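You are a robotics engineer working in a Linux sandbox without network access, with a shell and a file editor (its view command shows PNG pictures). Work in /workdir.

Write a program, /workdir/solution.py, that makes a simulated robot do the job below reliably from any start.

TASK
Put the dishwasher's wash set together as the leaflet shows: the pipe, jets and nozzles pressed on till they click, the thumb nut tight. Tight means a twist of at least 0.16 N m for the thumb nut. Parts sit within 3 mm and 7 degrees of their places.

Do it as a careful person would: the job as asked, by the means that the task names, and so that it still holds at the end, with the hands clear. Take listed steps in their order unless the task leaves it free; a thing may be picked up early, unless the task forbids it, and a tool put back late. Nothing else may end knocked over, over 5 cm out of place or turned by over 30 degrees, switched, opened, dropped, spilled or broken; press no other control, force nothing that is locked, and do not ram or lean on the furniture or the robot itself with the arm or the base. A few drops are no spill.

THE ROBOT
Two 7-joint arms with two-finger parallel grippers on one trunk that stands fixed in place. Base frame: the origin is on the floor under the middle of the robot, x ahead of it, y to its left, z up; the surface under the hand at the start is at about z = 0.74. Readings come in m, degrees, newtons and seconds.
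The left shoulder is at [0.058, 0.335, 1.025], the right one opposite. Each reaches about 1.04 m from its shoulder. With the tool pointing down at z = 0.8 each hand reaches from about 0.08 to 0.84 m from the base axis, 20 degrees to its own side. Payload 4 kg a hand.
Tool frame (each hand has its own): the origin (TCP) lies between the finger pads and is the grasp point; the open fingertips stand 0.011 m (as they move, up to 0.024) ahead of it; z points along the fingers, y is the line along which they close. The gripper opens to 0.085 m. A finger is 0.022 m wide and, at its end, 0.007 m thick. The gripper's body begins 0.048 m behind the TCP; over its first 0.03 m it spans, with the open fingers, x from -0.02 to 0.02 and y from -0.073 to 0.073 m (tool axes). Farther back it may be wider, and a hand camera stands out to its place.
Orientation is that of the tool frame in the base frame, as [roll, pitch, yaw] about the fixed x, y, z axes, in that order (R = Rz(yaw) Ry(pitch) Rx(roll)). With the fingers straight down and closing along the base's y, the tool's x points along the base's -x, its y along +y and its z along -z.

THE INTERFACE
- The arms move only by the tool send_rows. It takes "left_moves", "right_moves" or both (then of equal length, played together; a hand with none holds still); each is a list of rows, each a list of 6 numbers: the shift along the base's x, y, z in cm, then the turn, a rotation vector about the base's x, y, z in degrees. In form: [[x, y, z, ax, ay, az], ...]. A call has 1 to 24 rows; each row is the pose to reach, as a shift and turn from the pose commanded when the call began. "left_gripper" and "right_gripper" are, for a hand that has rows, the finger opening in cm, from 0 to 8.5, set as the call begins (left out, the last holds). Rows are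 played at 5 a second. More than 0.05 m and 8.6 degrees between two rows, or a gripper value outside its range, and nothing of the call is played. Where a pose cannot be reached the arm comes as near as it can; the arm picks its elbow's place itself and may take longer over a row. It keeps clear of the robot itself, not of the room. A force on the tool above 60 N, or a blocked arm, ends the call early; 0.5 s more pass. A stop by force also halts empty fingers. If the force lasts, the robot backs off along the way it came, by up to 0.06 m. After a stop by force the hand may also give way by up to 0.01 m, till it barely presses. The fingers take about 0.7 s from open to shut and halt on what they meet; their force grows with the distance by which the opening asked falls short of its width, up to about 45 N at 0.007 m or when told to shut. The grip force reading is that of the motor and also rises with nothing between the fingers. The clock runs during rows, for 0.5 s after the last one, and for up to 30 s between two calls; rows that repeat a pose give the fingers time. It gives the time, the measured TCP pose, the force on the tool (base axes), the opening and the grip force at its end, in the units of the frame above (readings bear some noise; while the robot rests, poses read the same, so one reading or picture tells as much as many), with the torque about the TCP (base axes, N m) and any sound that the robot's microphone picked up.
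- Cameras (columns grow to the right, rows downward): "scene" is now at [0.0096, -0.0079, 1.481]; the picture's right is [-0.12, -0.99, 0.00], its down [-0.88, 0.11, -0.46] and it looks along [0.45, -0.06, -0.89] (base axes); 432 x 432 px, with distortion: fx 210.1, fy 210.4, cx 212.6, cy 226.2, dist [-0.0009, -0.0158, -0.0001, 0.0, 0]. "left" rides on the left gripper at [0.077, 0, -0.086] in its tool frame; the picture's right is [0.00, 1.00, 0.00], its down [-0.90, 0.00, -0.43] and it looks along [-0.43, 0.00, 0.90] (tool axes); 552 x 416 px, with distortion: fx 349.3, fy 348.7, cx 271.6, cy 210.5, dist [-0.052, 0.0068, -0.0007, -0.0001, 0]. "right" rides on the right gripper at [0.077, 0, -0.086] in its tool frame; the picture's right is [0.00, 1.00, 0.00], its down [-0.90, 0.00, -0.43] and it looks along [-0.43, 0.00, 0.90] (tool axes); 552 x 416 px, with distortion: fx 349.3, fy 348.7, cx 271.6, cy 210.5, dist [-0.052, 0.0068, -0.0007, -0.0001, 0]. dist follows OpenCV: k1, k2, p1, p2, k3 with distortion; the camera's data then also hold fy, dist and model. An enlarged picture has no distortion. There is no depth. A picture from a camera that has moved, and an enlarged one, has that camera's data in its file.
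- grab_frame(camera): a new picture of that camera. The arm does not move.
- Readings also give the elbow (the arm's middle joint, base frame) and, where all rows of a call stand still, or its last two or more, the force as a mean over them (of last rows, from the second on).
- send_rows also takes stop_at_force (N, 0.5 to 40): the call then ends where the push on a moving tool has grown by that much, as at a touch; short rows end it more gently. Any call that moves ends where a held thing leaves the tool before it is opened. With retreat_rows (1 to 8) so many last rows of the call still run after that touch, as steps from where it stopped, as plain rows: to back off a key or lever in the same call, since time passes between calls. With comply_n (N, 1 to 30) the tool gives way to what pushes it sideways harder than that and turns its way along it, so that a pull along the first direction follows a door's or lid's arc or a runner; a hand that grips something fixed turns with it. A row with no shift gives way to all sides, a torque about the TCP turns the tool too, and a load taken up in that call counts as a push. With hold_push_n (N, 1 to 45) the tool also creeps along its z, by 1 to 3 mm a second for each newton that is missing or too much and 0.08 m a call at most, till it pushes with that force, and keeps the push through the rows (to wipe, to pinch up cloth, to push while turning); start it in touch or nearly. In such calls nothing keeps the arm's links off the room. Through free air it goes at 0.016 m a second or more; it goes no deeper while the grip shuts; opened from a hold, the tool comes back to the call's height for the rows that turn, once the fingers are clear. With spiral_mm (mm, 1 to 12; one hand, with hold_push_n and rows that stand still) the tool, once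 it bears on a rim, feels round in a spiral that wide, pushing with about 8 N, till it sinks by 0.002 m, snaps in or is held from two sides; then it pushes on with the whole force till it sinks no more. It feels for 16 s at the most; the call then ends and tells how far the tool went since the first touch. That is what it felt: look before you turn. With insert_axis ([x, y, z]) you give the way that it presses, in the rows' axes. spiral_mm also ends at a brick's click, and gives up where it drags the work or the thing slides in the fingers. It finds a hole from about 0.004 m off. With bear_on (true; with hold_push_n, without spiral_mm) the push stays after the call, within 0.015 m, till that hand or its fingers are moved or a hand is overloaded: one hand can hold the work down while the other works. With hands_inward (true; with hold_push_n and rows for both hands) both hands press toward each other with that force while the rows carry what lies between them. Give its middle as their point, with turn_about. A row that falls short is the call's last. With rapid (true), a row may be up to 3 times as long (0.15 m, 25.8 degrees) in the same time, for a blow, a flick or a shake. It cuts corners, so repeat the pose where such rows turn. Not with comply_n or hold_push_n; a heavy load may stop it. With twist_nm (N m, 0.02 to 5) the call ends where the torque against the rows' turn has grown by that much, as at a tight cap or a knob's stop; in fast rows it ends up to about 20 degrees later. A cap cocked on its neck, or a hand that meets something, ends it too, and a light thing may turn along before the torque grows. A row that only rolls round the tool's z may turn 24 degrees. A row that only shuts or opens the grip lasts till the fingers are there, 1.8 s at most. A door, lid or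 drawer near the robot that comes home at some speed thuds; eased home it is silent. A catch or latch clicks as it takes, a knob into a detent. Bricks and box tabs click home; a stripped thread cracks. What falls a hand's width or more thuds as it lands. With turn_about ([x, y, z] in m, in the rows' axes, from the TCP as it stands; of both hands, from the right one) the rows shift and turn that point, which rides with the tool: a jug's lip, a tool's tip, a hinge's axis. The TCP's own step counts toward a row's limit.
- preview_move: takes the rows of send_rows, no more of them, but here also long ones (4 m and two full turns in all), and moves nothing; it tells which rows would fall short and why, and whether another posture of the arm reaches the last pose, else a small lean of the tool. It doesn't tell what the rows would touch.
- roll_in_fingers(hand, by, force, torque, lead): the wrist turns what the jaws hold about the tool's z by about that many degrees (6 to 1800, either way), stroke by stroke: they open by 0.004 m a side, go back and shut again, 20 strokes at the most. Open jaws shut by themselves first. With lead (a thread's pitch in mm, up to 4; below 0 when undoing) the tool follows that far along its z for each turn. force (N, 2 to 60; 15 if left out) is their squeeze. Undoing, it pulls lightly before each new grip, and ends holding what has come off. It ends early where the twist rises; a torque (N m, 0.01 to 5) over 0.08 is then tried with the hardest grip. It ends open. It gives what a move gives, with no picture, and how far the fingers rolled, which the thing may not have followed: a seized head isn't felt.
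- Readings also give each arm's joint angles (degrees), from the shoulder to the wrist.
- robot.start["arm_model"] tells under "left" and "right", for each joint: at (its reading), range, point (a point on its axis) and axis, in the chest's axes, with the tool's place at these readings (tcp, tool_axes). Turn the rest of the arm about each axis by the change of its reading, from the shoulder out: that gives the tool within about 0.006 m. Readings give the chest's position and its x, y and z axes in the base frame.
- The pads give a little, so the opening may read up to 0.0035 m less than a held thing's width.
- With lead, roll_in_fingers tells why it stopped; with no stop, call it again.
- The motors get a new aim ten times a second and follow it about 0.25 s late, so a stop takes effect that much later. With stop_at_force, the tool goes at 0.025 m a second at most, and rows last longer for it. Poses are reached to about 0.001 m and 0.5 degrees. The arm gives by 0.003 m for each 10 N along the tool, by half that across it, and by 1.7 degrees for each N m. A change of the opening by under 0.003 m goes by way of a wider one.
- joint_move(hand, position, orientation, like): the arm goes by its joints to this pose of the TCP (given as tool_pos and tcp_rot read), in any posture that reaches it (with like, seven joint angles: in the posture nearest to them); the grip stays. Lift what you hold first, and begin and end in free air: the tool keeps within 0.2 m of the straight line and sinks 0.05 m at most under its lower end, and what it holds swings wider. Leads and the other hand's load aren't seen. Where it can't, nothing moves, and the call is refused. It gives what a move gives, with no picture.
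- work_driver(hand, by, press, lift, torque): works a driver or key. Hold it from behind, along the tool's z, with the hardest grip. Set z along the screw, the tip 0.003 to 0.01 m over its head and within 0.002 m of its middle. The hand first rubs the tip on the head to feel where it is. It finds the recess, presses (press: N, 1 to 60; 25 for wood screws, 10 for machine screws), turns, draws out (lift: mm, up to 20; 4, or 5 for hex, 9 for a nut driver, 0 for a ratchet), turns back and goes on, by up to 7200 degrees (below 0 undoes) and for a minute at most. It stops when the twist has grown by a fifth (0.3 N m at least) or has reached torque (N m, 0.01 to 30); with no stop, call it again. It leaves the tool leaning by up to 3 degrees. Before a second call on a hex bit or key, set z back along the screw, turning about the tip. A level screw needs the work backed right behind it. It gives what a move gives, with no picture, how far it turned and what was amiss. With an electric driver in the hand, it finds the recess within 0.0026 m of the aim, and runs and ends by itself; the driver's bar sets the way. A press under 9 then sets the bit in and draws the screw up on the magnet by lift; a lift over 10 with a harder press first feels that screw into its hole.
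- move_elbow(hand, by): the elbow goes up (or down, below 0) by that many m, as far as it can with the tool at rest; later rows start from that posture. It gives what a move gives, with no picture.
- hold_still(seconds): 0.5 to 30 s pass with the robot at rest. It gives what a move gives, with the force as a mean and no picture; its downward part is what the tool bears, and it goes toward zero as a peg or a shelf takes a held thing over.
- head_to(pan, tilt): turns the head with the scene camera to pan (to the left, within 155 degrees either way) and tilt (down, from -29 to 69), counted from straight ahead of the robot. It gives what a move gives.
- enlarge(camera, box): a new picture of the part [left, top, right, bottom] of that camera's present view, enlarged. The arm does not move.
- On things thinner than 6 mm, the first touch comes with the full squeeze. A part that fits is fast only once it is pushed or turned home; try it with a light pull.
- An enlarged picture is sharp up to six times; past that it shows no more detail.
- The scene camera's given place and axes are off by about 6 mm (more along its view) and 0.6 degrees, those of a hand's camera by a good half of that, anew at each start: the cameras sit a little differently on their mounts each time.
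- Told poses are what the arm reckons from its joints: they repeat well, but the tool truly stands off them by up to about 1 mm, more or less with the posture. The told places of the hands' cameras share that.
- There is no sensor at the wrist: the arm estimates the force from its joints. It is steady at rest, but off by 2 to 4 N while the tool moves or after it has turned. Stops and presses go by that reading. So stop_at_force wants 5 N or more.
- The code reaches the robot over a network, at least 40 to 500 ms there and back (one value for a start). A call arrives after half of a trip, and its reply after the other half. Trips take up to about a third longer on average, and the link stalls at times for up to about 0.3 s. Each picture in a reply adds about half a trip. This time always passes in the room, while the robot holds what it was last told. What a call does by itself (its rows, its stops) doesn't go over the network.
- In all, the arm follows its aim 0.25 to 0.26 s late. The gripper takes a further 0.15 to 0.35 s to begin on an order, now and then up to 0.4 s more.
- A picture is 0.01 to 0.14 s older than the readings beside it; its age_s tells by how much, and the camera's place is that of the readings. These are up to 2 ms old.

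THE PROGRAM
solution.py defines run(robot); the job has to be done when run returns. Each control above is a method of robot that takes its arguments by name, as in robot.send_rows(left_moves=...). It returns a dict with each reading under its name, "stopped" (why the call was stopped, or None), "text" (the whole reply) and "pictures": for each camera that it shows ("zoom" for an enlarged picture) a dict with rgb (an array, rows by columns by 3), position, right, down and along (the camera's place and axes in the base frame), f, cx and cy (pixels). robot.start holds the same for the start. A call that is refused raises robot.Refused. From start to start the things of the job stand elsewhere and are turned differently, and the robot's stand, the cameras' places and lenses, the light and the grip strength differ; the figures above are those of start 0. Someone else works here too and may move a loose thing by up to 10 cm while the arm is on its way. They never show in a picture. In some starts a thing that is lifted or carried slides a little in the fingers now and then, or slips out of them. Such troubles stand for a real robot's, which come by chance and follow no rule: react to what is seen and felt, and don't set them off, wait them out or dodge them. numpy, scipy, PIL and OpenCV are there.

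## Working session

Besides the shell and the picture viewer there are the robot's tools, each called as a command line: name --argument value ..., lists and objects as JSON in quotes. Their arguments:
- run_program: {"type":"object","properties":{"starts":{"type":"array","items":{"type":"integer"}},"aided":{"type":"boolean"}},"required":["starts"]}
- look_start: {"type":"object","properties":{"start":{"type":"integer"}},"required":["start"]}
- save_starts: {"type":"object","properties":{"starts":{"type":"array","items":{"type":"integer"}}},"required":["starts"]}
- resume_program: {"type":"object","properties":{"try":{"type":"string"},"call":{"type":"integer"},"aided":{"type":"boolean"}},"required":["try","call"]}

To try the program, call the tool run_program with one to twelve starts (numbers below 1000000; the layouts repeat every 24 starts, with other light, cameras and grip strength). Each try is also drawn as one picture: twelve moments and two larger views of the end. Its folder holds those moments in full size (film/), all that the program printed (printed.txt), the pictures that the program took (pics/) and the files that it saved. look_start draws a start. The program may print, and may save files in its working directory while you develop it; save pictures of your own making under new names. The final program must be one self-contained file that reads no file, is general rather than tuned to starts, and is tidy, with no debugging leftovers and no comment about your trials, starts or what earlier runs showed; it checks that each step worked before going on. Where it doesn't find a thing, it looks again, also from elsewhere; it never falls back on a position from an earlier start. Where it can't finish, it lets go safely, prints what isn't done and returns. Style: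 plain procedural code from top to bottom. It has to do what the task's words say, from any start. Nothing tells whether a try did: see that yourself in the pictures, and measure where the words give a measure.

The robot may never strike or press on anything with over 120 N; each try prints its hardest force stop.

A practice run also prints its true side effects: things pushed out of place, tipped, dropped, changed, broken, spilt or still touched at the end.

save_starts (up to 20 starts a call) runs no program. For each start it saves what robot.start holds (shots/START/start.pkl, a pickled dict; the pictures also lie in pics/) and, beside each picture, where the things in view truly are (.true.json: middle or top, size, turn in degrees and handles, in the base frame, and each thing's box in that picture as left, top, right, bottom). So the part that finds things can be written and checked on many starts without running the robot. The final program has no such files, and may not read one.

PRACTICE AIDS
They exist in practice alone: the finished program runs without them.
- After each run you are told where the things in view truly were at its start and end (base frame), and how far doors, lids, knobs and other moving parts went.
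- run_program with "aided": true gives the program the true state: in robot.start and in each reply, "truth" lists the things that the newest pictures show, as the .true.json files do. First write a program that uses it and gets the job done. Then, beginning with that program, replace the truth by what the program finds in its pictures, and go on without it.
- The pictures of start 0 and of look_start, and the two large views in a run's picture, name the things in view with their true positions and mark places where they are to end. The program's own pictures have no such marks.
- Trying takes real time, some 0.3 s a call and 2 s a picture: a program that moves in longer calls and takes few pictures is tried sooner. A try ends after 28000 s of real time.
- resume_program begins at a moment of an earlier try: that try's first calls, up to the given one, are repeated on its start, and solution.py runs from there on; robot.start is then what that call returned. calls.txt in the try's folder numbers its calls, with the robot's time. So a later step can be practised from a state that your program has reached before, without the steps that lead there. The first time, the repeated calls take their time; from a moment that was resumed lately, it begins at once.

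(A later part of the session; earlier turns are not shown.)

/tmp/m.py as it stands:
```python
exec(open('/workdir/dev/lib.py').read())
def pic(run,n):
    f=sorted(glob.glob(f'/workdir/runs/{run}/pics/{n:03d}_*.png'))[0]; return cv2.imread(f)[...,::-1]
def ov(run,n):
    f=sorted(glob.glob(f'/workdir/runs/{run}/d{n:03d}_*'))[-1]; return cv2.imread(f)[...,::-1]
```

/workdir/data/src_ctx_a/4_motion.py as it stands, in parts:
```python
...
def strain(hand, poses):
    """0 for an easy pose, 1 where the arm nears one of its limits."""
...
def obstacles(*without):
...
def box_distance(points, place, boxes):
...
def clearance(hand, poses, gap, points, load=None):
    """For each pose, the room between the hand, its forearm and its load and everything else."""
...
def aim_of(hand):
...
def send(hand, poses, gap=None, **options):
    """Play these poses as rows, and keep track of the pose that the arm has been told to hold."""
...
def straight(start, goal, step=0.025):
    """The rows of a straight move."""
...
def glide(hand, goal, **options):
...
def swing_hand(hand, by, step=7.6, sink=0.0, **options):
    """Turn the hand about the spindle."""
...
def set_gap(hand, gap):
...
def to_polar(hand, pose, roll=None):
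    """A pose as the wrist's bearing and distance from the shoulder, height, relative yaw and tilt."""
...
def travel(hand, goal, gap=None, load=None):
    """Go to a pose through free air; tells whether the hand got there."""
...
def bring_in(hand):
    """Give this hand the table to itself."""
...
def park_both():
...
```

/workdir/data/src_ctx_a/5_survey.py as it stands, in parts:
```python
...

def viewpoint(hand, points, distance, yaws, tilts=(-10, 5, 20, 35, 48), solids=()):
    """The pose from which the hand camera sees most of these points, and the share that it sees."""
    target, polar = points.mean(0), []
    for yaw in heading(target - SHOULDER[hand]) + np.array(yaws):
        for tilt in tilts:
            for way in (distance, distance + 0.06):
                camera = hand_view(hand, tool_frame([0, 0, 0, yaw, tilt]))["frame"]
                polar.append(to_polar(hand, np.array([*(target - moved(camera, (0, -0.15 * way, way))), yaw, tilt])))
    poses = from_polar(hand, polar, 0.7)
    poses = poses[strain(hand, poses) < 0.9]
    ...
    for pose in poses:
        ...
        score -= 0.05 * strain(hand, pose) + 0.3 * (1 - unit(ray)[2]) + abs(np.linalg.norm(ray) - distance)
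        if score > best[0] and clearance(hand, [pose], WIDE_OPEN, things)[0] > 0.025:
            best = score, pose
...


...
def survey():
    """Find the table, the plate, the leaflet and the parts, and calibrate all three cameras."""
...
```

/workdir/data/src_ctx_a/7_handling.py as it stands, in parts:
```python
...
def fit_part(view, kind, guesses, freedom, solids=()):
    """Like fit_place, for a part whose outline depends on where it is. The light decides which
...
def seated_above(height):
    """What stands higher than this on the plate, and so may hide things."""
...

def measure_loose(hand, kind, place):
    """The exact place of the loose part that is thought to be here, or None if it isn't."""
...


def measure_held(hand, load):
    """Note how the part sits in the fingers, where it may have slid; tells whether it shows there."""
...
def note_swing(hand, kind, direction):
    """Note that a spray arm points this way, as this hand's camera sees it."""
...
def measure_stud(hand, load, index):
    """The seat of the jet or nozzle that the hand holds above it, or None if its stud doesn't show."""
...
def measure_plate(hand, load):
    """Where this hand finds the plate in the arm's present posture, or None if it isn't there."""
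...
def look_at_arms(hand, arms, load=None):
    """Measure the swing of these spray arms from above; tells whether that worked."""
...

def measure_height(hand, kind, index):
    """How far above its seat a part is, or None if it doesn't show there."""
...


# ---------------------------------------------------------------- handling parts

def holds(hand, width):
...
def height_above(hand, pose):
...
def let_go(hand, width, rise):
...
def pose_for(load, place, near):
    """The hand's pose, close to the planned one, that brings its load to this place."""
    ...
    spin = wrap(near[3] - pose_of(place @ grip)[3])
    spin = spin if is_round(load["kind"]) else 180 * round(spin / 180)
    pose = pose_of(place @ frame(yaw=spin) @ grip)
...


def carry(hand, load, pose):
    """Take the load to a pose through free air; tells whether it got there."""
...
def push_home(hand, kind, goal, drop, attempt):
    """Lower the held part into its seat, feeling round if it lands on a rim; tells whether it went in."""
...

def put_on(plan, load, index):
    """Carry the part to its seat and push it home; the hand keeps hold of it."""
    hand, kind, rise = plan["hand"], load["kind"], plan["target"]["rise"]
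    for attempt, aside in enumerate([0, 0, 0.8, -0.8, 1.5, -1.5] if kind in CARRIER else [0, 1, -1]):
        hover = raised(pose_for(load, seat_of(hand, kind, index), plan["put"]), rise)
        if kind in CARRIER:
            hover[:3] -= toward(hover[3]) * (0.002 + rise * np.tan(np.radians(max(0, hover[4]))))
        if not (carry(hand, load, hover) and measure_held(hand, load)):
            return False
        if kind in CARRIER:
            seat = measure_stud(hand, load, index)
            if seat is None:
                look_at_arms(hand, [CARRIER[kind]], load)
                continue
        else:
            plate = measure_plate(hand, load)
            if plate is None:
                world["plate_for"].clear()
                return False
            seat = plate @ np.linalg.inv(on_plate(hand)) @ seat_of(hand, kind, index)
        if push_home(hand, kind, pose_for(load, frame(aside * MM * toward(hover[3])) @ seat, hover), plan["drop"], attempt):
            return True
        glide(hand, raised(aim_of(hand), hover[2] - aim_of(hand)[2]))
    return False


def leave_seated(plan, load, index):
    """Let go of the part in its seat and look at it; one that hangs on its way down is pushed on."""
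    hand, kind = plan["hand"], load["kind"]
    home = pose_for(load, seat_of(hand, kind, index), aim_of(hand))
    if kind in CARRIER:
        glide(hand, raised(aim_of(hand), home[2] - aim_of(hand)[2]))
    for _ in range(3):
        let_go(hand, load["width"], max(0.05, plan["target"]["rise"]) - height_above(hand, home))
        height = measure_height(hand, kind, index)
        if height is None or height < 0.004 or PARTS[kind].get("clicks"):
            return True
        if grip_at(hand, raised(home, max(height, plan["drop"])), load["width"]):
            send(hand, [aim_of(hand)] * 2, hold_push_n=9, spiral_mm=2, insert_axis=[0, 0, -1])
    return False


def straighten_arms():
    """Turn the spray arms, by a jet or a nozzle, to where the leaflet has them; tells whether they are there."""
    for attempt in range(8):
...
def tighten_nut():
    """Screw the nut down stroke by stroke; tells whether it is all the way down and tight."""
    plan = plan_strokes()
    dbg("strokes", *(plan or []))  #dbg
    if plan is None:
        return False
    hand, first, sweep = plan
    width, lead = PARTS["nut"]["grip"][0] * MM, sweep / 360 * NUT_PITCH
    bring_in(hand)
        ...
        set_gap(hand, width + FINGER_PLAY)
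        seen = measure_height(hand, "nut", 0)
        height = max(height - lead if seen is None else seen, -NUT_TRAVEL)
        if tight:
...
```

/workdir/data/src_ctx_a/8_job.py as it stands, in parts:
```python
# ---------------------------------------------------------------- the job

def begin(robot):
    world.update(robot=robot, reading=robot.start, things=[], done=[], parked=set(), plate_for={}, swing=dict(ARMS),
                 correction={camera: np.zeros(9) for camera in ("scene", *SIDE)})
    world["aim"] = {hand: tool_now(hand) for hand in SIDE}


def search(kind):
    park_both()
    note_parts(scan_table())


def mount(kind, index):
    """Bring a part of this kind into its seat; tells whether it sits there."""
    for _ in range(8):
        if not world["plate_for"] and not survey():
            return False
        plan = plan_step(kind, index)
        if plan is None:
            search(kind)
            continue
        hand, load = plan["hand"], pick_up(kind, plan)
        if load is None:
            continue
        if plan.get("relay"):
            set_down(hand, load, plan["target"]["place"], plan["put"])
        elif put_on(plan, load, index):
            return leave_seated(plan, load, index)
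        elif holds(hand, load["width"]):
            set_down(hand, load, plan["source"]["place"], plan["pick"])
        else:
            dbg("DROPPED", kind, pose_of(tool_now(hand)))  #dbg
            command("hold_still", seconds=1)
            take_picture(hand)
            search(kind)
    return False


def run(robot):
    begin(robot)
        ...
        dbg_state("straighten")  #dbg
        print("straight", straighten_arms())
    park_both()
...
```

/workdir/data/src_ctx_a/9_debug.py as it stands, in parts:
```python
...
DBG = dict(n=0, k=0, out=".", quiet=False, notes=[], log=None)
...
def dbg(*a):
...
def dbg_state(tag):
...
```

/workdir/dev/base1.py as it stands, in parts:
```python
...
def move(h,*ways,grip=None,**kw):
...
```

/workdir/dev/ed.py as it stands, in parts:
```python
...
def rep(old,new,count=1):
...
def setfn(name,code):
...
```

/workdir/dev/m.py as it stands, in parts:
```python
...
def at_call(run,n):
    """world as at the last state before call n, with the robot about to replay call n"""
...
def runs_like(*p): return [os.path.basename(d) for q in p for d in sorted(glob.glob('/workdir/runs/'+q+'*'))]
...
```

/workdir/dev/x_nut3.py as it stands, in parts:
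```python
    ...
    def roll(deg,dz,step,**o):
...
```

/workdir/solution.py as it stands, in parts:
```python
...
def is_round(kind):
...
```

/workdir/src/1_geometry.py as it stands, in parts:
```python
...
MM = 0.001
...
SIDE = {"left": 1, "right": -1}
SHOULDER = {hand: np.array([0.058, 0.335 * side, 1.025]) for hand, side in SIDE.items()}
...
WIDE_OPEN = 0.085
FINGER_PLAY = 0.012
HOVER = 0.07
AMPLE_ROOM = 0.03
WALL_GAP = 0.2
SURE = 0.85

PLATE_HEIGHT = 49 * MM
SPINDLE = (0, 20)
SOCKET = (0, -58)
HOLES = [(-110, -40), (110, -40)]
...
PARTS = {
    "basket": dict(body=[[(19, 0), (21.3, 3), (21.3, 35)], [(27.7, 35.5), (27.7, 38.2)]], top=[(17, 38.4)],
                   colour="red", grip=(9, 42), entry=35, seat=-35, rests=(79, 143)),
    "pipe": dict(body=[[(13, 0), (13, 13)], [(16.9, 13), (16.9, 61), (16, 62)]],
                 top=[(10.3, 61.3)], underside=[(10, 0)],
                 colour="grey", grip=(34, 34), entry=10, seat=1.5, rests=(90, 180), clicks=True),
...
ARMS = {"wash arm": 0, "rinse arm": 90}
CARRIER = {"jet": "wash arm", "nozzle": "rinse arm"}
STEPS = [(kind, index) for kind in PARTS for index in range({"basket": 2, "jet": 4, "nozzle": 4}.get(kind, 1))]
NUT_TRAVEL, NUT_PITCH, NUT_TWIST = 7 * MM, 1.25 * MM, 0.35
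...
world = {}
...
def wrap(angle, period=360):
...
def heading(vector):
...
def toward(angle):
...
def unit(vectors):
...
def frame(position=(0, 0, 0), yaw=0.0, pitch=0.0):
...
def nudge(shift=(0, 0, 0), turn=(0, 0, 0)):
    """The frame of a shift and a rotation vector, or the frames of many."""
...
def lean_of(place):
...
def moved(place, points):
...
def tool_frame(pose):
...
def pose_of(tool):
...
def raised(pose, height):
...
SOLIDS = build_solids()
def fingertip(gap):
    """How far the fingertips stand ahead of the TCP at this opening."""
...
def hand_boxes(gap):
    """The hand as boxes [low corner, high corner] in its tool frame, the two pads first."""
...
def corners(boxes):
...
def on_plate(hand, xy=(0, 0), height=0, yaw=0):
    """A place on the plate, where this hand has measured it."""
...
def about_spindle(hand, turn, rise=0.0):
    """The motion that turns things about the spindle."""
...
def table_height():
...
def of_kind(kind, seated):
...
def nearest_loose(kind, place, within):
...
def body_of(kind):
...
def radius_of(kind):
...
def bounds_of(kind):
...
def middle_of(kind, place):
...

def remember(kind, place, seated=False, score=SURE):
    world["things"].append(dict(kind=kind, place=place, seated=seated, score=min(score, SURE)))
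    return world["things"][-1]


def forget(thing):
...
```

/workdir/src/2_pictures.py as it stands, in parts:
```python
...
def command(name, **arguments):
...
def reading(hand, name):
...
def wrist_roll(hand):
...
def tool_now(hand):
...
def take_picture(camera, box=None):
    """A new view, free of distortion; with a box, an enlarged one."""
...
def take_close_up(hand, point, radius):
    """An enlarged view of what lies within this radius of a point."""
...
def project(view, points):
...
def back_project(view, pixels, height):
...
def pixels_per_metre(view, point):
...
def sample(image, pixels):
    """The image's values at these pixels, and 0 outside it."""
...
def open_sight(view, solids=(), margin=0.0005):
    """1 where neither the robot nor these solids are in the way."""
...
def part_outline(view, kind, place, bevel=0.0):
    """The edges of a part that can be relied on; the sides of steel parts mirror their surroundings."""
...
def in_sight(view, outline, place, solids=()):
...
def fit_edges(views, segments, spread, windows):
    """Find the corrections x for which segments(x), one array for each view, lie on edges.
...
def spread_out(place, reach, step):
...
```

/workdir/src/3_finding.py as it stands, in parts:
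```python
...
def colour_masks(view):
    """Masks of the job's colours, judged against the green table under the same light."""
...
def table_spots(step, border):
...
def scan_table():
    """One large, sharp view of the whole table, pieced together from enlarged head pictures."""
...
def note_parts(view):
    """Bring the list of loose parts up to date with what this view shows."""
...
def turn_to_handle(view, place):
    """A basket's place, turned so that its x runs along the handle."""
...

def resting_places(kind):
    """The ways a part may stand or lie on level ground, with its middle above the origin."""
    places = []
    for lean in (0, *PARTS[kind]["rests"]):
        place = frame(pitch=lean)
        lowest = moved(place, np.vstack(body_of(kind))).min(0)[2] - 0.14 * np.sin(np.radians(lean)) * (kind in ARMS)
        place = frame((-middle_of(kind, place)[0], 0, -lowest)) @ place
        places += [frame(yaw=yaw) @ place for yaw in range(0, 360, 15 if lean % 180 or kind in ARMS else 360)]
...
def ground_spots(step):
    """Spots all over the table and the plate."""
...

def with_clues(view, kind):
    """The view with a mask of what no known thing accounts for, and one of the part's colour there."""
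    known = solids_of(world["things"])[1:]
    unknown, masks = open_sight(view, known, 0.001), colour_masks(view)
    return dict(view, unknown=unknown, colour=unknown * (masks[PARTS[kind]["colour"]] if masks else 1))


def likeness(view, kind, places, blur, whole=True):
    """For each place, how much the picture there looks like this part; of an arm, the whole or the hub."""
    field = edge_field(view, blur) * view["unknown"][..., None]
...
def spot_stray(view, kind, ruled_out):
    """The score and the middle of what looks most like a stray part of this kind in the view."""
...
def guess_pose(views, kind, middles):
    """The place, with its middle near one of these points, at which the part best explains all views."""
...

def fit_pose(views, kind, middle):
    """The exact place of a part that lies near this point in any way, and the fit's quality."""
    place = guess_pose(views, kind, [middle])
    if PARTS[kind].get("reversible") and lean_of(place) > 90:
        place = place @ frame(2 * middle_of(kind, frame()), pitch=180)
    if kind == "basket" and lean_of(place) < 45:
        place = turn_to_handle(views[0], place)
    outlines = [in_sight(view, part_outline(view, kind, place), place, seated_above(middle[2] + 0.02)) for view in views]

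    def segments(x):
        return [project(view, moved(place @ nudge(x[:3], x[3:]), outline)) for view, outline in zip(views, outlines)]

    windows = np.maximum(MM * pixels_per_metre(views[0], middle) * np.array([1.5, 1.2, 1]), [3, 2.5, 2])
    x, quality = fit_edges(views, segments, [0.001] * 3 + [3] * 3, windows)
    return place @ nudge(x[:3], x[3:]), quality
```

```bash
cd /workdir; cat > src/6_planning.py <<'E'
# ---------------------------------------------------------------- planning grips
# A grip is (cost, width, tool frame in the part's frame).

def tilted_grips(ways, tilts):
    """Grips from above; a way is (cost, width, distance from the axis, height of the fingertips, yaw)."""
    result = []
    for cost, width, x, height, yaw in ways:
        for tilt in tilts:
            sine, cosine = np.sin(np.radians(abs(tilt))), np.cos(np.radians(tilt))
            aside = 6 * np.clip(tilt / 30, -1, 1)
            contact = tool_frame([x * MM, 0, (height + (11 - abs(aside)) * sine + 4 * cosine) * MM, yaw, tilt])
            tool = contact @ frame((aside * MM, 0, 4 * MM - fingertip(width * MM)))
            result.append((cost + abs(tilt) / 22, width * MM, tool))
    return result


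def carrying_grips(kind, tilts=TILTS):
    width, height = PARTS[kind]["grip"]
    ways = [(0, width, 0, height, 0)]
    if kind == "basket":
        ways += [(2, 55, 0, 31, yaw) for yaw in range(0, 180, 20)]
    if kind in ARMS:
        ways += [(0.8, width, 0, height, side * PARTS[kind]["slant"]) for side in (-1, 1)]
        ways += [(cost + 0.7, width, 0, height + 6, yaw) for cost, *_, yaw in ways]
    return tilted_grips(ways, tilts)


def dragging_grips(kind):
    """Grips on a spray arm's bar; lifted by one of these, the arm would swing down."""
    length, near, far, top = PARTS[kind]["bar"]
    ways = [(0, 2.2 * np.interp(abs(x), [26, length], [near, far]), x, top - 10, 0) for x in (-135, -95, -35, 35, 95, 135)]
    return tilted_grips(ways, TILTS)


def turning_grips(kind, lean):
    """Grips across the widest piece of a part that leans by this much."""
    points, width = np.vstack(body_of(kind)), 2 * radius_of(kind)
    waist = points[np.hypot(*points.T[:2]) > 0.49 * width, 2]
    shifts = (0, -0.016, 0.016) if np.ptp(waist) > 0.04 else (0,)
    tip = frame((0, 0, 5 * MM - fingertip(width)))
    return [(abs(tilt) / 40 + 30 * abs(shift), width, tool_frame([0, 0, waist.mean() + shift, 0, tilt + side * lean]) @ tip)
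            for tilt in range(-42, 61, 6) for side in (-1, 1) for shift in shifts]


def seat_of(hand, kind, index):
    if kind in CARRIER:
        near, far = PARTS[CARRIER[kind]]["studs"]
        stud = frame(((-near, near, -far, far)[index] * MM, 0, 0))
        return on_plate(hand, SPINDLE, PARTS[kind]["seat"], world["swing"][CARRIER[kind]]) @ stud
    xy = HOLES[index] if kind == "basket" else SOCKET if kind == "pipe" else SPINDLE
    return on_plate(hand, xy, PARTS[kind]["seat"], world["swing"].get(kind, 0))


def note_seated():
    """Put the seated parts where the plate and the swing of the arms have them now."""
    world["things"] = [thing for thing in world["things"] if not thing["seated"] or thing["kind"] not in PARTS]
    for kind, index in world["done"]:
        remember(kind, seat_of(None, kind, index), True)
    world["needed"] = {kind: sum(step[0] == kind for step in STEPS if step not in world["done"]) for kind in PARTS}


def loose_site(kind, place, points, aslant=False):
    """A site is where a part is taken or put: its place, the height of the ground and the obstacles
    above that, how far the hand withdraws from there (straight up, or aslant along its fingers),
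    and the heights from which the part may be let go."""
    floor = lowest_of(kind, place)
    return dict(place=place, floor=floor, points=points[points[:, 2] > floor + 0.002], rise=HOVER, aslant=aslant,
                drops=[0.0], options={})


def seat_site(kind, index):
    carrier = of_kind(CARRIER[kind], True)[0] if kind in CARRIER else None
    entry, slides = PARTS[kind]["entry"], not PARTS[kind].get("clicks") and kind != "nut"
    return dict(place=seat_of(None, kind, index), floor=0, points=obstacles(carrier), rise=(entry + 25) * MM,
                aslant=False, drops=np.arange(0, 0.36 * entry if slides else 1, 4) * MM, options={})


def withdrawn(pose, site, way):
    return pose - [*(way * tool_frame(pose)[:3, 2]), 0, 0] if site["aslant"] else raised(pose, way)


def lift_needed(poses, width, floor):
    """How much higher the hand has to be than these poses, to stay off the ground."""
    x, _, z = corners(hand_boxes(width)).reshape(-1, 3).T
    tilts = np.radians(poses[..., 4:])
    return np.maximum(0, floor + 0.0012 - poses[..., 2] - (x * np.sin(tilts) - z * np.cos(tilts)).min(-1))


def within_reach(hand, kind, site, width, grip):
    """The poses for this grip at this site that the arm can take, as (cost, pose)."""
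    spins = range(0, 360, 15 if spins_freely(kind, site["place"]) else 180)
    poses = np.array([pose_of(site["place"] @ frame(yaw=spin) @ grip) for spin in spins])
    lifts = lift_needed(poses, width, site["floor"])
    poses[:, 2] += lifts
    efforts = np.maximum(strain(hand, poses), strain(hand, np.array([withdrawn(pose, site, site["rise"]) for pose in poses])))
    return [(cost + 60 * lift, pose) for cost, pose, lift in zip(efforts, poses, lifts)
            if cost < 1 and lift < 0.0065 and -43 < pose[4] < 61]


def with_room(hand, kind, site, width, grip):
    """Those of the poses within reach where the hand has room, as (cost, pose, drop)."""
    key, gap = (hand, grip.tobytes()), width + FINGER_PLAY
    if key not in site["options"]:
        site["options"][key] = []
        for cost, pose in within_reach(hand, kind, site, width, grip):
            drop = next((z for z in site["drops"] if clearance(hand, [raised(pose, z)], gap, site["points"]) > 0.003), None)
            if drop is not None:
                room = clearance(hand, [withdrawn(pose, site, way) for way in np.linspace(drop, site["rise"], 4)], gap, site["points"])
                cost += 1.5 * max(0, 1 - room.min() / 0.012) + 1 - room.mean() / AMPLE_ROOM
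                if room.min() > 0.003:
                    site["options"][key].append((cost, pose, drop))
    return site["options"][key]


def plan_move(kind, source, target, grips):
    """The easiest way for one hand to take a part from one site to the other, or None."""
    best = dict(cost=np.inf)
    for grip_cost, width, grip in sorted(grips, key=lambda grip: grip[0]):
        for hand in SIDE:
            base = grip_cost + 0.2 * (hand in world["parked"])
            if base >= best["cost"] or not all(within_reach(hand, kind, site, width, grip) for site in (source, target)):
                continue
            picks = with_room(hand, kind, source, width, grip)
            puts = with_room(hand, kind, target, width, grip) if picks else []
            rolls = [[to_polar(hand, option[1])[3] for option in options] for options in (picks, puts)]
            for (pick_cost, pick, _), pick_roll in zip(picks, rolls[0]):
                for (put_cost, put, drop), put_roll in zip(puts, rolls[1]):
                    cost = base + pick_cost + put_cost + (abs(pick_roll - wrist_roll(hand)) + abs(put_roll - pick_roll)) / 600
                    if cost < best["cost"]:
                        best = dict(cost=cost, hand=hand, width=width, pick=pick, put=put, drop=drop)
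    return dict(best, kind=kind, source=source, target=target, purpose="seat") if "hand" in best else None


def cheapest(plans):
    return min(filter(None, plans), key=lambda plan: plan["cost"], default=None)


def free_places(kind, lean, points, near, far):
    """Free places on the table that suit the hand nearer to each of two points, the best first."""
    spots = table_spots(0.04, 0.12 if lean else 0.06)
    spots[:, 2] = table_height()
    cost = 0.3 * np.linalg.norm(spots - near, axis=1)
    for point in (near, far):
        shoulder = min(SHOULDER.values(), key=lambda shoulder: np.linalg.norm(shoulder - point))
        cost += 10 * (np.linalg.norm((spots - shoulder)[:, :2], axis=1) - 0.5) ** 2
    to_table, rest = np.linalg.inv(world["table"][0]), resting_place(kind, lean)
    shape = moved(rest, np.vstack(SOLIDS[kind]))
    column = np.array([(shape.min(0) - [0.015, 0.015, 0], shape.max(0) + [0.015, 0.015, 0.3])])
    for spot in spots[np.argsort(cost)]:
        for yaw in (0,) if spins_freely(kind, rest) else range(0, 360 if lean else 180, 30):
            on_table = np.abs(moved(to_table @ frame(spot, yaw), corners(column))[..., :2]) < world["table"][1] - 0.005
            if on_table.all() and box_distance(points, frame(spot, yaw), column) == AMPLE_ROOM:
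                yield frame(spot, yaw) @ rest


def plan_relay(kind, source, seat, points, lean=0):
    """A move to a place on the table from where the part can be seated or, if it is to lean there, stood up."""
    fallen, here = lean_of(source["place"]) > 30, source["place"][:3, 3]
    grips = turning_grips(kind, lean_of(source["place"])) if fallen else carrying_grips(kind, TILTS + STEEP_TILTS)
    grips, plans = [grip for grip in grips if any(with_room(hand, kind, source, *grip[1:]) for hand in SIDE)], []
    for _, place in zip(range(150 if grips else 0), free_places(kind, lean, points, here, here if fallen else seat["place"][:3, 3])):
        stop = loose_site(kind, place, points)
        first = plan_move(kind, source, stop, grips)
        if first and lean:
            second = plan_move(kind, stop, loose_site(kind, stood_up(kind, place), points), turning_grips(kind, lean))
        else:
            second = first and plan_move(kind, stop, stop if fallen else seat, carrying_grips(kind))
        if second:
            plans.append(dict(first, cost=first["cost"] + second["cost"], purpose="relay"))
            if len(plans) == 6:
                break
    return cheapest(plans)


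def plan_drag(kind, source, points):
    """A short way along the table, for a spray arm that lies too close to something to be lifted."""
    for way in (0.025, 0.05, 0.08):
        plans = []
        for direction in heading(source["place"][:, 0]) + np.arange(0, 360, 45):
            places = [frame(share * way * toward(direction)) @ source["place"] for share in np.linspace(0, 1, 6)]
            rooms = [box_distance(points, place, bounds_of(kind)) for place in places]
            stop = loose_site(kind, places[-1], points)
            onward = min(rooms) >= min(rooms[0], 0.006) and plan_move(kind, stop, stop, carrying_grips(kind))
            plan = onward and plan_move(kind, source, stop, dragging_grips(kind))
            plans.append(plan and dict(plan, cost=plan["cost"] + onward["cost"], purpose="drag"))
        if any(plans):
            return cheapest(plans)
    return None


def plan_detour(thing, seat):
    """A move that brings a fallen or awkwardly placed part closer to where it can be seated from."""
    kind, place, points = thing["kind"], thing["place"], obstacles(thing)
    lying = min(PARTS[kind]["rests"], key=lambda lean: abs(lean - 90))
    choices = [(place, 0)] + [(place, lying)] * (lean_of(place) > 30)
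    if lean_of(place) > 1 and kind not in ("basket", "pipe", *ARMS):
        choices.append((stood_up(kind, place), 0))  # Small parts can be picked out from any side.
    for taken_for, lean in choices:
        for aslant in (False, True):
            plan = plan_relay(kind, loose_site(kind, taken_for, points, aslant), seat, points, lean)
            if plan:
                return plan
    return plan_drag(kind, loose_site(kind, place, points), points) if kind in ARMS else None


def plan_step(kind, index):
    """Choose a loose part for this seat and plan its next move; returns None if there is none."""
    seat = seat_site(kind, index)
    things = sorted(of_kind(kind, False), key=lambda thing: np.linalg.norm((thing["place"] - seat["place"])[:2, 3]))
    for thing in things:
        source = loose_site(kind, thing["place"], obstacles(thing))
        plan = plan_move(kind, source, seat, carrying_grips(kind))
        if plan:
            return dict(plan, thing=thing)
    for thing in things:
        plan = plan_detour(thing, seat)
        if plan:
            return dict(plan, thing=thing)
    return None


def plan_swing(kind, by):
    """A grip on an outer jet or nozzle, or on its bare stud, by which their arm can be turned this far."""
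    plans = []
    for index in (2, 3):
        place, grips = seat_of(None, kind, index), carrying_grips(kind)
        if (kind, index) not in world["done"]:
            grips = tilted_grips([(0, 2 * PARTS[CARRIER[kind]]["stud"][0], 0, 2, 0)], TILTS)
        points = obstacles(*of_kind(kind, True), *of_kind(CARRIER[kind], True))
        plan = plan_move(kind, *[loose_site(kind, place, points)] * 2, grips)
        if plan:
            way = [pose_of(about_spindle(None, turn) @ tool_frame(plan["pick"])) for turn in np.linspace(0, by, 6)]
            way = np.array(way + [raised(way[-1], 0.04)])
            if strain(plan["hand"], way).max() < 1 and clearance(plan["hand"], way, plan["width"] + FINGER_PLAY, points).min() > 0.003:
                plans.append(plan)
    return cheapest(plans)


def plan_strokes():
    """The hand, the first pose and the sweep of the longest strokes that turn the nut, or None."""
    points, plans = obstacles(*of_kind("nut", True)), []
    for hand in SIDE:
        for cost, width, grip in carrying_grips("nut"):
            poses = np.array([pose_of(seat_of(hand, "nut", 0) @ frame(yaw=-yaw) @ grip) for yaw in range(0, 360, 5)])
            effort = np.maximum(strain(hand, poses), strain(hand, raised(poses, 0.04)))
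            effort += clearance(hand, poses, width + FINGER_PLAY, points) < 0.003
            for sweep in (45, 90, 135, 180):
                worst = np.max([np.roll(effort, -i) for i in range(sweep // 5 + 3)], axis=0)
                if worst.min() < 0.9:
                    plans.append(dict(cost=cost + 2 * worst.min() + 300 / sweep + (hand in world["parked"]),
                                      hand=hand, first=poses[worst.argmin()], sweep=sweep))
    return cheapest(plans)


E
cat > /tmp/e.py <<'E'
exec(open('/workdir/dev/ed.py').read())
rep('SURE = 0.85\n','SURE = 0.85\nTILTS, STEEP_TILTS = (0, 10, -10, 20, -20, 28, -28, 36, 44), (-38, 52, 60)\n')
rep('''def remember(kind, place, seated=False, score=SURE):
    world["things"].append(dict(kind=kind, place=place, seated=seated, score=min(score, SURE)))
    return world["things"][-1]
''','''def lowest_of(kind, place):
    return moved(place, np.vstack(SOLIDS[kind] if kind in ARMS else body_of(kind)))[:, 2].min()


def resting_place(kind, lean):
    """The place of a part that leans on level ground, with its middle above the origin."""
    place = frame(pitch=lean)
    return frame((-middle_of(kind, place)[0], 0, -lowest_of(kind, place))) @ place


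def stood_up(kind, place):
    return frame((*middle_of(kind, place)[:2], lowest_of(kind, place)))


def spins_freely(kind, place):
    """Whether the part looks the same from all sides at this place."""
    return kind != "basket" and kind not in ARMS and abs(place[2, 2]) > 0.9998


def remember(kind, place, seated=False, score=SURE, inspected=False):
    world["things"].append(dict(kind=kind, place=place, seated=seated, score=min(score, SURE) + inspected, inspected=inspected))
''')
setfn('resting_places','''
def resting_places(kind):
    """All the ways a part may stand or lie."""
    rests = [resting_place(kind, lean) for lean in (0, *PARTS[kind]["rests"])]
    return np.array([frame(yaw=yaw) @ rest for rest in rests
                     for yaw in range(0, 360, 15 if abs(rest[2, 2]) < 1 or kind in ARMS else 360)])
''')
setfn('with_clues','''
def with_clues(view, kind):
    """The view with a mask of where no known thing could be taken for this part, and one of its colour there."""
    colours = {other: part["colour"] for other, part in PARTS.items() if part["colour"] in ("red", "blue", "yellow")}
    alike = [thing for thing in world["things"] if colours.get(thing["kind"]) == colours.get(kind) or thing["kind"] == "leaflet"]
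    solids = [moved(thing["place"], points) for thing in alike for points in SOLIDS[thing["kind"]] if points is not SOLIDS["plate"][0]]
    unknown, masks = open_sight(view, solids, 0.001), colour_masks(view)
    return dict(view, unknown=unknown, colour=unknown * (masks[PARTS[kind]["colour"]] if masks else 1))
''')
setfn('fit_pose','''
def fit_pose(views, kind, middle):
    """The exact place of a part that lies near this point in any way, and the fit's quality."""
    place = guess_pose(views, kind, [middle])
    if PARTS[kind].get("reversible") and lean_of(place) > 90:
        place = place @ frame(2 * middle_of(kind, frame()), pitch=180)
    if kind == "basket" and lean_of(place) < 7:
        place = turn_to_handle(views[0], place)
    outlines = [in_sight(view, part_outline(view, kind, place), place, seated_above(middle[2] + 0.01)) for view in views]

    def segments(x):
        return [project(view, moved(place @ nudge(x[:3], x[3:]), outline)) for view, outline in zip(views, outlines)]

    windows = np.maximum(MM * pixels_per_metre(views[0], middle) * np.array([1.5, 1.2, 1]), [3, 2.5, 2])
    x, quality = fit_edges(views, segments, [0.001] * 3 + [3] * 3, windows)
    return squared_up(kind, place @ nudge(x[:3], x[3:])), quality


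def squared_up(kind, place):
    """The place without any roll, and resting on the table or the plate if it nearly does."""
    if kind in ARMS:
        yaw, lean = heading(place[:, 0]), np.degrees(np.arcsin(place[2, 0])) * (abs(place[2, 0]) > 0.03)
    else:
        rest = min((0, *PARTS[kind]["rests"]), key=lambda rest: abs(rest - lean_of(place)))
        lean = rest if abs(rest - lean_of(place)) < 7 else lean_of(place)
        yaw = heading(-place[:, 2] if lean else place[:, 0])
    place = frame(middle_of(kind, place), yaw, lean) @ frame(-middle_of(kind, frame()))
    gap = min((lowest_of(kind, place) - ground for ground in (table_height(), world["plate"][2, 3])), key=abs)
    return frame((0, 0, -gap)) @ place if -0.008 < gap < 0.0025 else place
''')
rep('if kind == "basket" and lean_of(place) < 45:','if kind == "basket" and lean_of(place) < 7:')

# survey: viewpoint with side preference, look_at, inspect, search
rep('''def viewpoint(hand, points, distance, yaws, tilts=(-10, 5, 20, 35, 48), solids=()):
    """The pose from which the hand camera sees most of these points, and the share that it sees."""''',
'''def viewpoint(hand, points, distance, yaws, tilts=(-10, 5, 20, 35, 48), solids=(), side=0):
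    """A score and the pose from which the hand camera sees these points best: from above or, with
    a side of 1 or -1, aslant from the left or the right."""''')
rep('''        if score > best[0] and clearance''','''        score += 0.2 * side * unit(ray) @ toward(heading(target) + 90)
        if score > best[0] and clearance''')

# handling
setfn('measure_loose','''
def fit_with_handle(view, kind, guesses, freedom, solids):
    """Like fit_part, for when a standing basket's handle may point any way."""
    place, quality = fit_part(view, kind, guesses, freedom, solids)
    if kind == "basket" and lean_of(place) < 7:
        return fit_part(view, kind, [turn_to_handle(view, place)], freedom, solids)
    return place, quality


def measure_loose(hand, kind, place):
    """The exact place of the loose part that is thought to be here, or None if it doesn't show so."""
    view = take_close_up(hand, middle_of(kind, place), radius_of(kind) + (0.04 if kind in ARMS else 0.025))
    freedom = [0.002, 0.002, 0, 0, 0, 0 if spins_freely(kind, place) else 3]
    if lean_of(place) > 30:
        freedom = np.append(0.002 * np.hypot(*place[:2, :3]), 3 * np.abs(place[2, :3]) * [1, 1, 0])
    seen, quality = fit_with_handle(view, kind, spread_out(place, 0.012, 0.001), freedom, seated_above(middle_of(kind, place)[2] + 0.01))
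    dbg("measured", kind, seen, quality)  #dbg
    return seen if quality > 0.7 else None
''')
setfn('measure_height','''
def measure_seated(hand, kind, index):
    """The place of a part in the frame of its seat, or None if it doesn't show there."""
    seat, entry = seat_of(hand, kind, index), PARTS[kind]["entry"]
    view = take_close_up(hand, middle_of(kind, seat), radius_of(kind) + 0.025 + entry * MM / 3)
    swings = np.arange(-12, 12.1, 0.4) if kind in ARMS or kind in CARRIER else [0]
    heights = np.arange(-10 if kind == "nut" else -2, entry + 3)
    guesses = [about_spindle(hand, swing, z * MM) @ seat
               for z in np.roll(heights, len(heights) // 2 + heights[0]) for swing in swings]
    freedom = [0.0004, 0.001 if kind in CARRIER else 0.0004, 0.002, 0, 0, 0 if spins_freely(kind, seat) else 3]
    hiding = [] if kind == "nut" else seated_above(moved(seat, bounds_of(kind)[:, 1])[:, 2].max() + 0.002)
    place, quality = fit_with_handle(view, kind, guesses, freedom, hiding)
    dbg("seated", kind, (np.linalg.inv(seat) @ place), quality)  #dbg
    if quality < 0.68:
        return None
    if kind in ARMS or kind in CARRIER:
        note_swing(hand, CARRIER.get(kind, kind), place[:, 0] if kind in ARMS else (place - on_plate(hand, SPINDLE))[:, 3])
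    return np.linalg.inv(seat_of(hand, kind, index)) @ place


def sits_well(hand, kind, index, offset):
    """Whether a part that shows at this offset from its seat can stay so; otherwise it counts as loose."""
    if offset is None:
        return False
    if offset[2, 3] < 0.004 and abs(wrap(heading(offset[:, 0]), 180)) < 3.5 and not PARTS[kind].get("clicks"):
        return True
    remember(kind, seat_of(hand, kind, index) @ offset, inspected=True)
    return False
''')
setfn('grip_at','''
def grip_at(hand, pose, width, above=None):
    """Bring the open hand from above to this pose and shut it; tells whether it holds that width."""
    above = raised(pose, 0.75 * height_above(hand, pose)) if above is None else above
    way = straight(aim_of(hand), above) + straight(above, pose)
    if not send(hand, way, width + FINGER_PLAY, stop_at_force=12)["stopped"]:
        set_gap(hand, 0)
    dbg("gripped", (tool_now(hand)[:3, 3] - pose[:3]) * 1000, reading(hand, "finger_gap") * 1000, reading(hand, "wrist_force"))  #dbg
    return holds(hand, width)
''')
setfn('pick_up','''
def aim_grip(plan):
    """Look closely at the part below the hand; returns its place and the pose that grips it, or None."""
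    hand, kind, thing = plan["hand"], plan["kind"], plan["thing"]
    expected, view = thing["place"], take_picture(hand)
    if not thing["inspected"]:
        note_parts(view)
        thing = nearest_loose(kind, expected, 0.02)
        if thing is None:
            return None
    place = measure_loose(hand, kind, thing["place"])
    if place is None and not thing["inspected"]:
        forget(thing)
        inspect(view, kind, middle_of(kind, thing["place"]))
        return None
    place = expected if place is None else place
    turn = 0 if spins_freely(kind, expected) else wrap(heading(place[:, 1]) - heading(expected[:, 1]), 180)
    change = frame(middle_of(kind, place) * [1, 1, 0], turn) @ frame(middle_of(kind, expected) * [-1, -1, 0])
    pose = pose_of(change @ tool_frame(plan["pick"]))
    room = clearance(hand, [pose], plan["width"] + FINGER_PLAY, loose_site(kind, expected, obstacles(thing))["points"])
    thing["place"] = change @ expected
    if abs(turn) > 8 or strain(hand, pose) > 1.05 or room < 0.002:
        return None
    forget(thing)
    return change @ plan["source"]["place"], pose


def take_hold(plan):
    """Go to the part and grip it; returns the load, or None."""
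    hand, kind, width, source = plan["hand"], plan["kind"], plan["width"], plan["source"]
    bring_in(hand)
    found = travel(hand, withdrawn(plan["pick"], source, HOVER), min(WIDE_OPEN, width + 0.04)) and aim_grip(plan)
    if not found:
        return None
    place, pose = found
    if not grip_at(hand, pose, width, withdrawn(pose, source, 0.75 * HOVER)):
        set_gap(hand, min(WIDE_OPEN, max(width + FINGER_PLAY, reading(hand, "finger_gap") + FINGER_PLAY / 2)))
        glide(hand, withdrawn(pose, source, HOVER))
        return None
    if spins_freely(kind, place):
        place = frame(place[:3, 3], pose[3], lean_of(place))
    load = dict(kind=kind, width=width, hold=np.linalg.inv(tool_now(hand)) @ place)
    load["hold"][1, 3] = 0
    return load
''')
rep('''spin = spin if is_round(load["kind"]) else''','''spin = spin if spins_freely(load["kind"], place) else''')
setfn('set_down','''
def set_down(hand, load, site, near):
    """Put the load down at this site; tells whether it got there."""
    pose = pose_for(load, site["place"], near)
    pose = raised(pose, lift_needed(pose, load["width"], site["floor"]))
    if not carry(hand, load, withdrawn(pose, site, HOVER)):
        return False
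    glide(hand, raised(pose, -0.0005), stop_at_force=8)
    arrived = holds(hand, load["width"])
    set_gap(hand, load["width"] + FINGER_PLAY)
    glide(hand, withdrawn(pose, site, HOVER))
    if arrived:
        remember(load["kind"], site["place"])
    return arrived


def drag(plan, load):
    hand = plan["hand"]
    glide(hand, aim_of(hand) + [*(plan["target"]["place"] - plan["source"]["place"])[:3, 3], 0, 0], stop_at_force=12)
    remember(load["kind"], squared_up(load["kind"], tool_now(hand) @ load["hold"]))
    let_go(hand, load["width"], HOVER)
''')
setfn('put_on','''
def put_on(plan, load, index):
    """Carry the part to its seat and push it home; the hand keeps hold of it."""
    hand, kind, rise, looked = plan["hand"], load["kind"], plan["target"]["rise"], False
    for attempt, aside in enumerate([0, 0, 0, 0.8, -0.8, 1.5, -1.5] * 2 if kind in CARRIER else [0, 1, -1]):
        hover = raised(pose_for(load, seat_of(hand, kind, index), plan["put"]), rise)
        if kind in CARRIER:
            hover[:3] -= toward(hover[3]) * (0.002 + rise * np.tan(np.radians(max(0, hover[4]))))
        if not (carry(hand, load, hover) and measure_held(hand, load)):
            return False
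        if kind in CARRIER:
            seat = measure_stud(hand, load, index)
            if seat is None and not looked:
                looked = look_at_arms(hand, [CARRIER[kind]], load)
                continue
            seat, looked = seat_of(hand, kind, index) if seat is None else seat, False
        else:
            plate = measure_plate(hand, load)
            if plate is None:
                world["plate_for"].clear()
                return False
            seat = plate @ np.linalg.inv(on_plate(hand)) @ seat_of(hand, kind, index)
        if push_home(hand, kind, pose_for(load, frame(aside * MM * toward(hover[3])) @ seat, hover), plan["drop"], attempt % 7):
            return True
        glide(hand, raised(aim_of(hand), hover[2] - aim_of(hand)[2]))
    return False
''')
setfn('leave_seated','''
def leave_seated(plan, load, index):
    """Let go of the part and tell whether it sits in its seat; one that hangs on its way down is pushed on."""
    hand, kind = plan["hand"], load["kind"]
    home = pose_for(load, seat_of(hand, kind, index), aim_of(hand))
    if kind in CARRIER:
        glide(hand, raised(aim_of(hand), home[2] - aim_of(hand)[2]))
    for pushes_left in (2, 1, 0):
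        let_go(hand, load["width"], max(0.05, plan["target"]["rise"]) - height_above(hand, home))
        offset = measure_seated(hand, kind, index)
        if PARTS[kind].get("clicks"):
            return True
        if offset is None or offset[2, 3] < 0.004 or not pushes_left:
            break
        if grip_at(hand, raised(home, max(offset[2, 3], plan["drop"])), load["width"]):
            send(hand, [aim_of(hand)] * 2, hold_push_n=9, spiral_mm=2, insert_axis=[0, 0, -1])
    return sits_well(hand, kind, index, offset)
''')
setfn('straighten_arms','''
def turn_arms(goals):
    """Turn the spray arms to these angles on the plate; returns how far the worst is then off."""
    for attempt in range(10):
        hand = min(world["plate_for"], key=lambda hand: np.linalg.norm(SHOULDER[hand] - world["plate"][:3, 3]) + 0.1 * (hand in world["parked"]))
        seen = look_at_arms(hand, list(goals)[::-1])
        turns = {kind: wrap(goals[arm] - world["swing"][arm], 180) for kind, arm in CARRIER.items() if arm in goals}
        dbg("STRAIGHTEN", *turns.values())  #dbg
        steps = [(kind, np.clip(turns[kind], -most, most)) for most in (60, 30, 12) for kind in turns
                 if seen and abs(turns[kind]) > 0.7 + 0.1 * attempt]
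        plan, by = next(((plan, by) for kind, by in steps for plan in [plan_swing(kind, by)] if plan), (None, 0))
        if plan is None:
            break
        hand, width = plan["hand"], plan["width"]
        bring_in(hand)
        if travel(hand, raised(plan["pick"], 0.04), width + FINGER_PLAY):
            if grip_at(hand, plan["pick"], width):
                swing_hand(hand, by, 2, stop_at_force=12)
            let_go(hand, width, 0.04)
    return max(map(abs, turns.values()))
''')
rep('''    dbg("strokes", *(plan or []))  #dbg''','''    dbg("strokes", *(plan or {}).values())  #dbg''')
rep('''    hand, first, sweep = plan\n''','''    hand, first, sweep = plan["hand"], plan["first"], plan["sweep"]\n''')
rep('''        seen = measure_height(hand, "nut", 0)
        height = max(height - lead if seen is None else seen, -NUT_TRAVEL)''','''        offset = measure_seated(hand, "nut", 0)
        height = max(height - lead if offset is None else offset[2, 3], -NUT_TRAVEL)''')
rep('''# ---------------------------------------------------------------- handling parts
''','''# ---------------------------------------------------------------- searching for a missing part

def look_at(points, distance, side=0):
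    """Bring a hand camera to where it sees these points; returns its view, or None."""
    solids = seated_above(points[:, 2].max() + 0.01)
    ways = {hand: viewpoint(hand, points, distance, range(-120, 121, 30), solids=solids, side=side) for hand in SIDE}
    hand = max(ways, key=lambda hand: ways[hand][0] - 0.12 * (hand in world["parked"]) + 0.1 * (hand in world["plate_for"]))
    if ways[hand][0] < 0:
        return None
    bring_in(hand)
    return take_picture(hand) if travel(hand, ways[hand][1], WIDE_OPEN) else None


def inspect(view, kind, middle):
    """Look from two sides at what this view shows here. Tells whether it is the part, and notes how it lies."""
    ray = [back_project(view, project(view, middle), table_height() + z) for z in np.arange(0.005, 0.22, 0.001)]
    views, close_ups = [with_clues(view, kind)], []
    for side in (1, -1):
        view = look_at(middle + radius_of(kind) * toward(np.arange(0, 360, 30)), 0.25, side)
        if view:
            views.append(with_clues(view, kind))
            middle = middle_of(kind, guess_pose(views, kind, [middle] * 60 + ray))
            close_ups.append(with_clues(take_close_up(view["camera"], middle, 0.13 if kind in ARMS else 0.05), kind))
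    place, quality = fit_pose(close_ups, kind, middle) if close_ups else (None, 0)
    dbg("INSPECTED", kind, place, quality)  #dbg
    if quality > 0.62:
        remember(kind, place, inspected=True)
    return quality > 0.62


def search_views(near):
    """Views of the ground around this point, then of the whole table, then of what is still unseen."""
    spots = ground_spots(0.02)
    under_plate = (np.abs(moved(np.linalg.inv(world["plate"]), spots) + [0, 0, PLATE_HEIGHT]) < [0.15, 0.08, 0.01]).all(1)
    spots = spots[~under_plate]
    spots = spots[np.argsort(np.linalg.norm((spots - near)[:, :2], axis=1))]
    for side in (0, 1, -1):
        yield look_at(spots[:80], 0.3, side)
    park_both()
    yield scan_table()
    for _ in range(30):
        if len(spots):
            level, ways = np.abs(spots[:, 2] - spots[0, 2]) < 0.01, np.linalg.norm(spots - spots[0], axis=1)
            view, seen = look_at(spots[level & (ways < 0.14)], 0.33), ways < 0.03
            if view:
                seen |= sample(open_sight(view, seated_above(spots[0, 2] + 0.01), 0.005), project(view, spots)) > 0.5
            spots = spots[~(level & seen)]
            yield view


def search(kind, index, near):
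    """Look for a missing part, beginning near this point; tells whether it has fallen into its seat."""
    known, ruled_out = len(of_kind(kind, False)), []
    at_seat = np.linalg.norm((seat_of(None, kind, index)[:3, 3] - near)[:2]) < 0.04
    dbg("SEARCH", kind, near)  #dbg
    for count, view in enumerate(search_views(near)):
        if view is None:
            continue
        if at_seat and count < 3 and sits_well(view["camera"], kind, index, measure_seated(view["camera"], kind, index)):
            return True
        if len(of_kind(kind, False)) <= known:
            note_parts(view)
        while len(of_kind(kind, False)) <= known and len(ruled_out) < 3 + count:
            score, middle = spot_stray(with_clues(view, kind), kind, ruled_out)
            dbg("stray", view["camera"], score, middle)  #dbg
            if score < 0.35:
                break
            ruled_out.append(middle)
            inspect(view, kind, middle)
        if len(of_kind(kind, False)) > known:
            break
    return False


# ---------------------------------------------------------------- handling parts
''')
open('/workdir/src/8_job.py','w').write('''# ---------------------------------------------------------------- the job

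def begin(robot):
    world.clear()
    world.update(robot=robot, reading=robot.start, things=[], done=[], parked=set(), plate_for={}, swing=dict(ARMS),
                 correction={camera: np.zeros(9) for camera in ("scene", *SIDE)})
    world["aim"] = {hand: tool_now(hand) for hand in SIDE}


def make_room(kind):
    """Swing the spray arms away from a part that lies beneath them; tells whether there is one."""
    arms = [arm for arm in ARMS if (arm, 0) in world["done"]]
    for thing in of_kind(kind, False):
        spot = moved(np.linalg.inv(on_plate(None, SPINDLE)), middle_of(kind, thing["place"]))
        if arms and np.hypot(*spot[:2]) < 0.22:
            turn_arms({arm: heading(spot) + 90 for arm in arms})
            return True
    return False


def carry_out(plan, index):
    """Make the planned move. Returns whether the part is now in its seat, and where it last was."""
    hand, load = plan["hand"], take_hold(plan)
    if load is None:
        return False, plan["source"]["place"][:3, 3]
    seated = False
    if plan["purpose"] == "drag":
        drag(plan, load)
    else:
        glide(hand, withdrawn(aim_of(hand), plan["source"], HOVER))
        if plan["purpose"] == "relay":
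            set_down(hand, load, plan["target"], plan["put"])
        else:
            seated = put_on(plan, load, index) and leave_seated(plan, load, index)
    if holds(hand, load["width"]):
        set_down(hand, load, plan["source"], plan["pick"])
    if reading(hand, "finger_gap") < load["width"]:
        dbg("DROPPED", plan["kind"], pose_of(tool_now(hand)))  #dbg
        command("hold_still", seconds=2)
    return seated, (tool_now(hand) @ load["hold"])[:3, 3]


def mount(kind, index):
    """Bring a part of this kind into its seat; tells whether it sits there."""
    last, hopeless = world["plate"][:3, 3] + [0.1, 0, 0], 0
    for _ in range(14):
        if not world["plate_for"] and not survey():
            return False
        if len(of_kind(kind, False)) < world["needed"][kind] and search(kind, index, last):
            return True
        plan = plan_step(kind, index)
        if plan is None:
            hopeless += 1
            if hopeless == 3:
                return False
            if hopeless == 2 or not make_room(kind):
                world["things"] = [thing for thing in world["things"] if thing["seated"] or thing["kind"] != kind]
            continue
        dbg("plan", plan["hand"], plan["purpose"], plan["cost"], plan["width"], plan["pick"], plan["put"], plan["drop"], "aslant" * plan["source"]["aslant"])  #dbg
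        seated, last = carry_out(plan, index)
        if seated:
            return True
    return False


def assemble():
    """Do the job in the leaflet's order; returns what isn't done."""
    if not survey():
        return "nothing is assembled, because the sump plate wasn't found"
    for kind, index in STEPS:
        dbg_state((kind, index))  #dbg
        if not mount(kind, index):
            return "these parts are not on: " + ", ".join(step[0] for step in STEPS if step not in world["done"])
        world["done"].append((kind, index))
        note_seated()
    dbg_state("tighten")  #dbg
    if not (tighten_nut() or tighten_nut()):
        return "the thumb nut is not tight"
    dbg_state("straighten")  #dbg
    if turn_arms(ARMS) > 7:
        return "the spray arms don't point as the leaflet shows"
    return None


def run(robot):
    begin(robot)
    undone = assemble()
    print("Not done: " + undone if undone else "The wash set is assembled.")
    park_both()
    dbg_state("end")  #dbg
''')
E
python /tmp/e.py && python dev/build.py dev && grep -n "is_round\|table_site\|measure_height\|[^_]grips(" src/*.py
```

```text
2077 lines
```

```bash
cd /workdir; cat > dev/feas.py <<'E'
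exec(open('/workdir/dev/m.py').read())
import time,collections
DBG['quiet']=True
def stage(run,k):
    at_call(run,1);world['done']=STEPS[:k];world['parked']=set(SIDE);note_seated()
    kind=STEPS[k][0]
    world['things']=[t for t in world['things'] if t['seated'] or t['kind']!=kind and world['needed'][t['kind']]]
rng=np.random.default_rng(int(sys.argv[1]))
for k in map(int,sys.argv[2:]):
    kind,index=STEPS[k];res=[]
    for run in runs_like('018'):
        stage(run,k)
        while True:
            lean=rng.choice([0,*PARTS[kind]['rests']]) if kind not in ARMS else 0
            xy=rng.uniform([-.21,-.15],[.21,.15]);on=(np.abs(xy)<[.165,.095]).all()
            place=world['plate']@frame((*xy,0 if on else -PLATE_HEIGHT),rng.uniform(0,360))@resting_place(kind,lean)
            pts=obstacles();pts=pts[pts[:,2]>lowest_of(kind,place)+.001]
            if box_distance(pts,place,bounds_of(kind))>0: break
        remember(kind,place);t=time.time();p=plan_step(kind,index)
        res.append('%s(%d,%d)%d:%s %.0fs'%('P' if on else 'T',*(xy*1000),lean,'NONE' if not p else p['purpose'][:3]+('%d>%d'%(lean_of(p['source']['place']),lean_of(p['target']['place'])))*(p['purpose']=='relay')+'[%d,%d]'%(p['pick'][4],p['put'][4])+'a'*p['source']['aslant'],time.time()-t))
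    print(kind,' | '.join(res),flush=True)
E
(timeout 560 python dev/feas.py 0 1 2 3 4 > /tmp/f1 2>&1 &  timeout 560 python dev/feas.py 0 6 9 12 15 >/tmp/f2 2>&1; wait); cat /tmp/f1 /tmp/f2
```

```text
Traceback (most recent call last):
  File "/workdir/dev/feas.py", line 12, in <module>
    stage(run,k)
    ~~~~~^^^^^^^
  File "/workdir/dev/feas.py", line 5, in stage
    at_call(run,1);world['done']=STEPS[:k];world['parked']=set(SIDE);note_seated()
    ~~~~~~~^^^^^^^
  File "<string>", line 21, in at_call
IndexError: list index out of range
Traceback (most recent call last):
  File "/workdir/dev/feas.py", line 12, in <module>
    stage(run,k)
    ~~~~~^^^^^^^
  File "/workdir/dev/feas.py", line 5, in stage
    at_call(run,1);world['done']=STEPS[:k];world['parked']=set(SIDE);note_seated()
    ~~~~~~~^^^^^^^
  File "<string>", line 21, in at_call
IndexError: list index out of range
```

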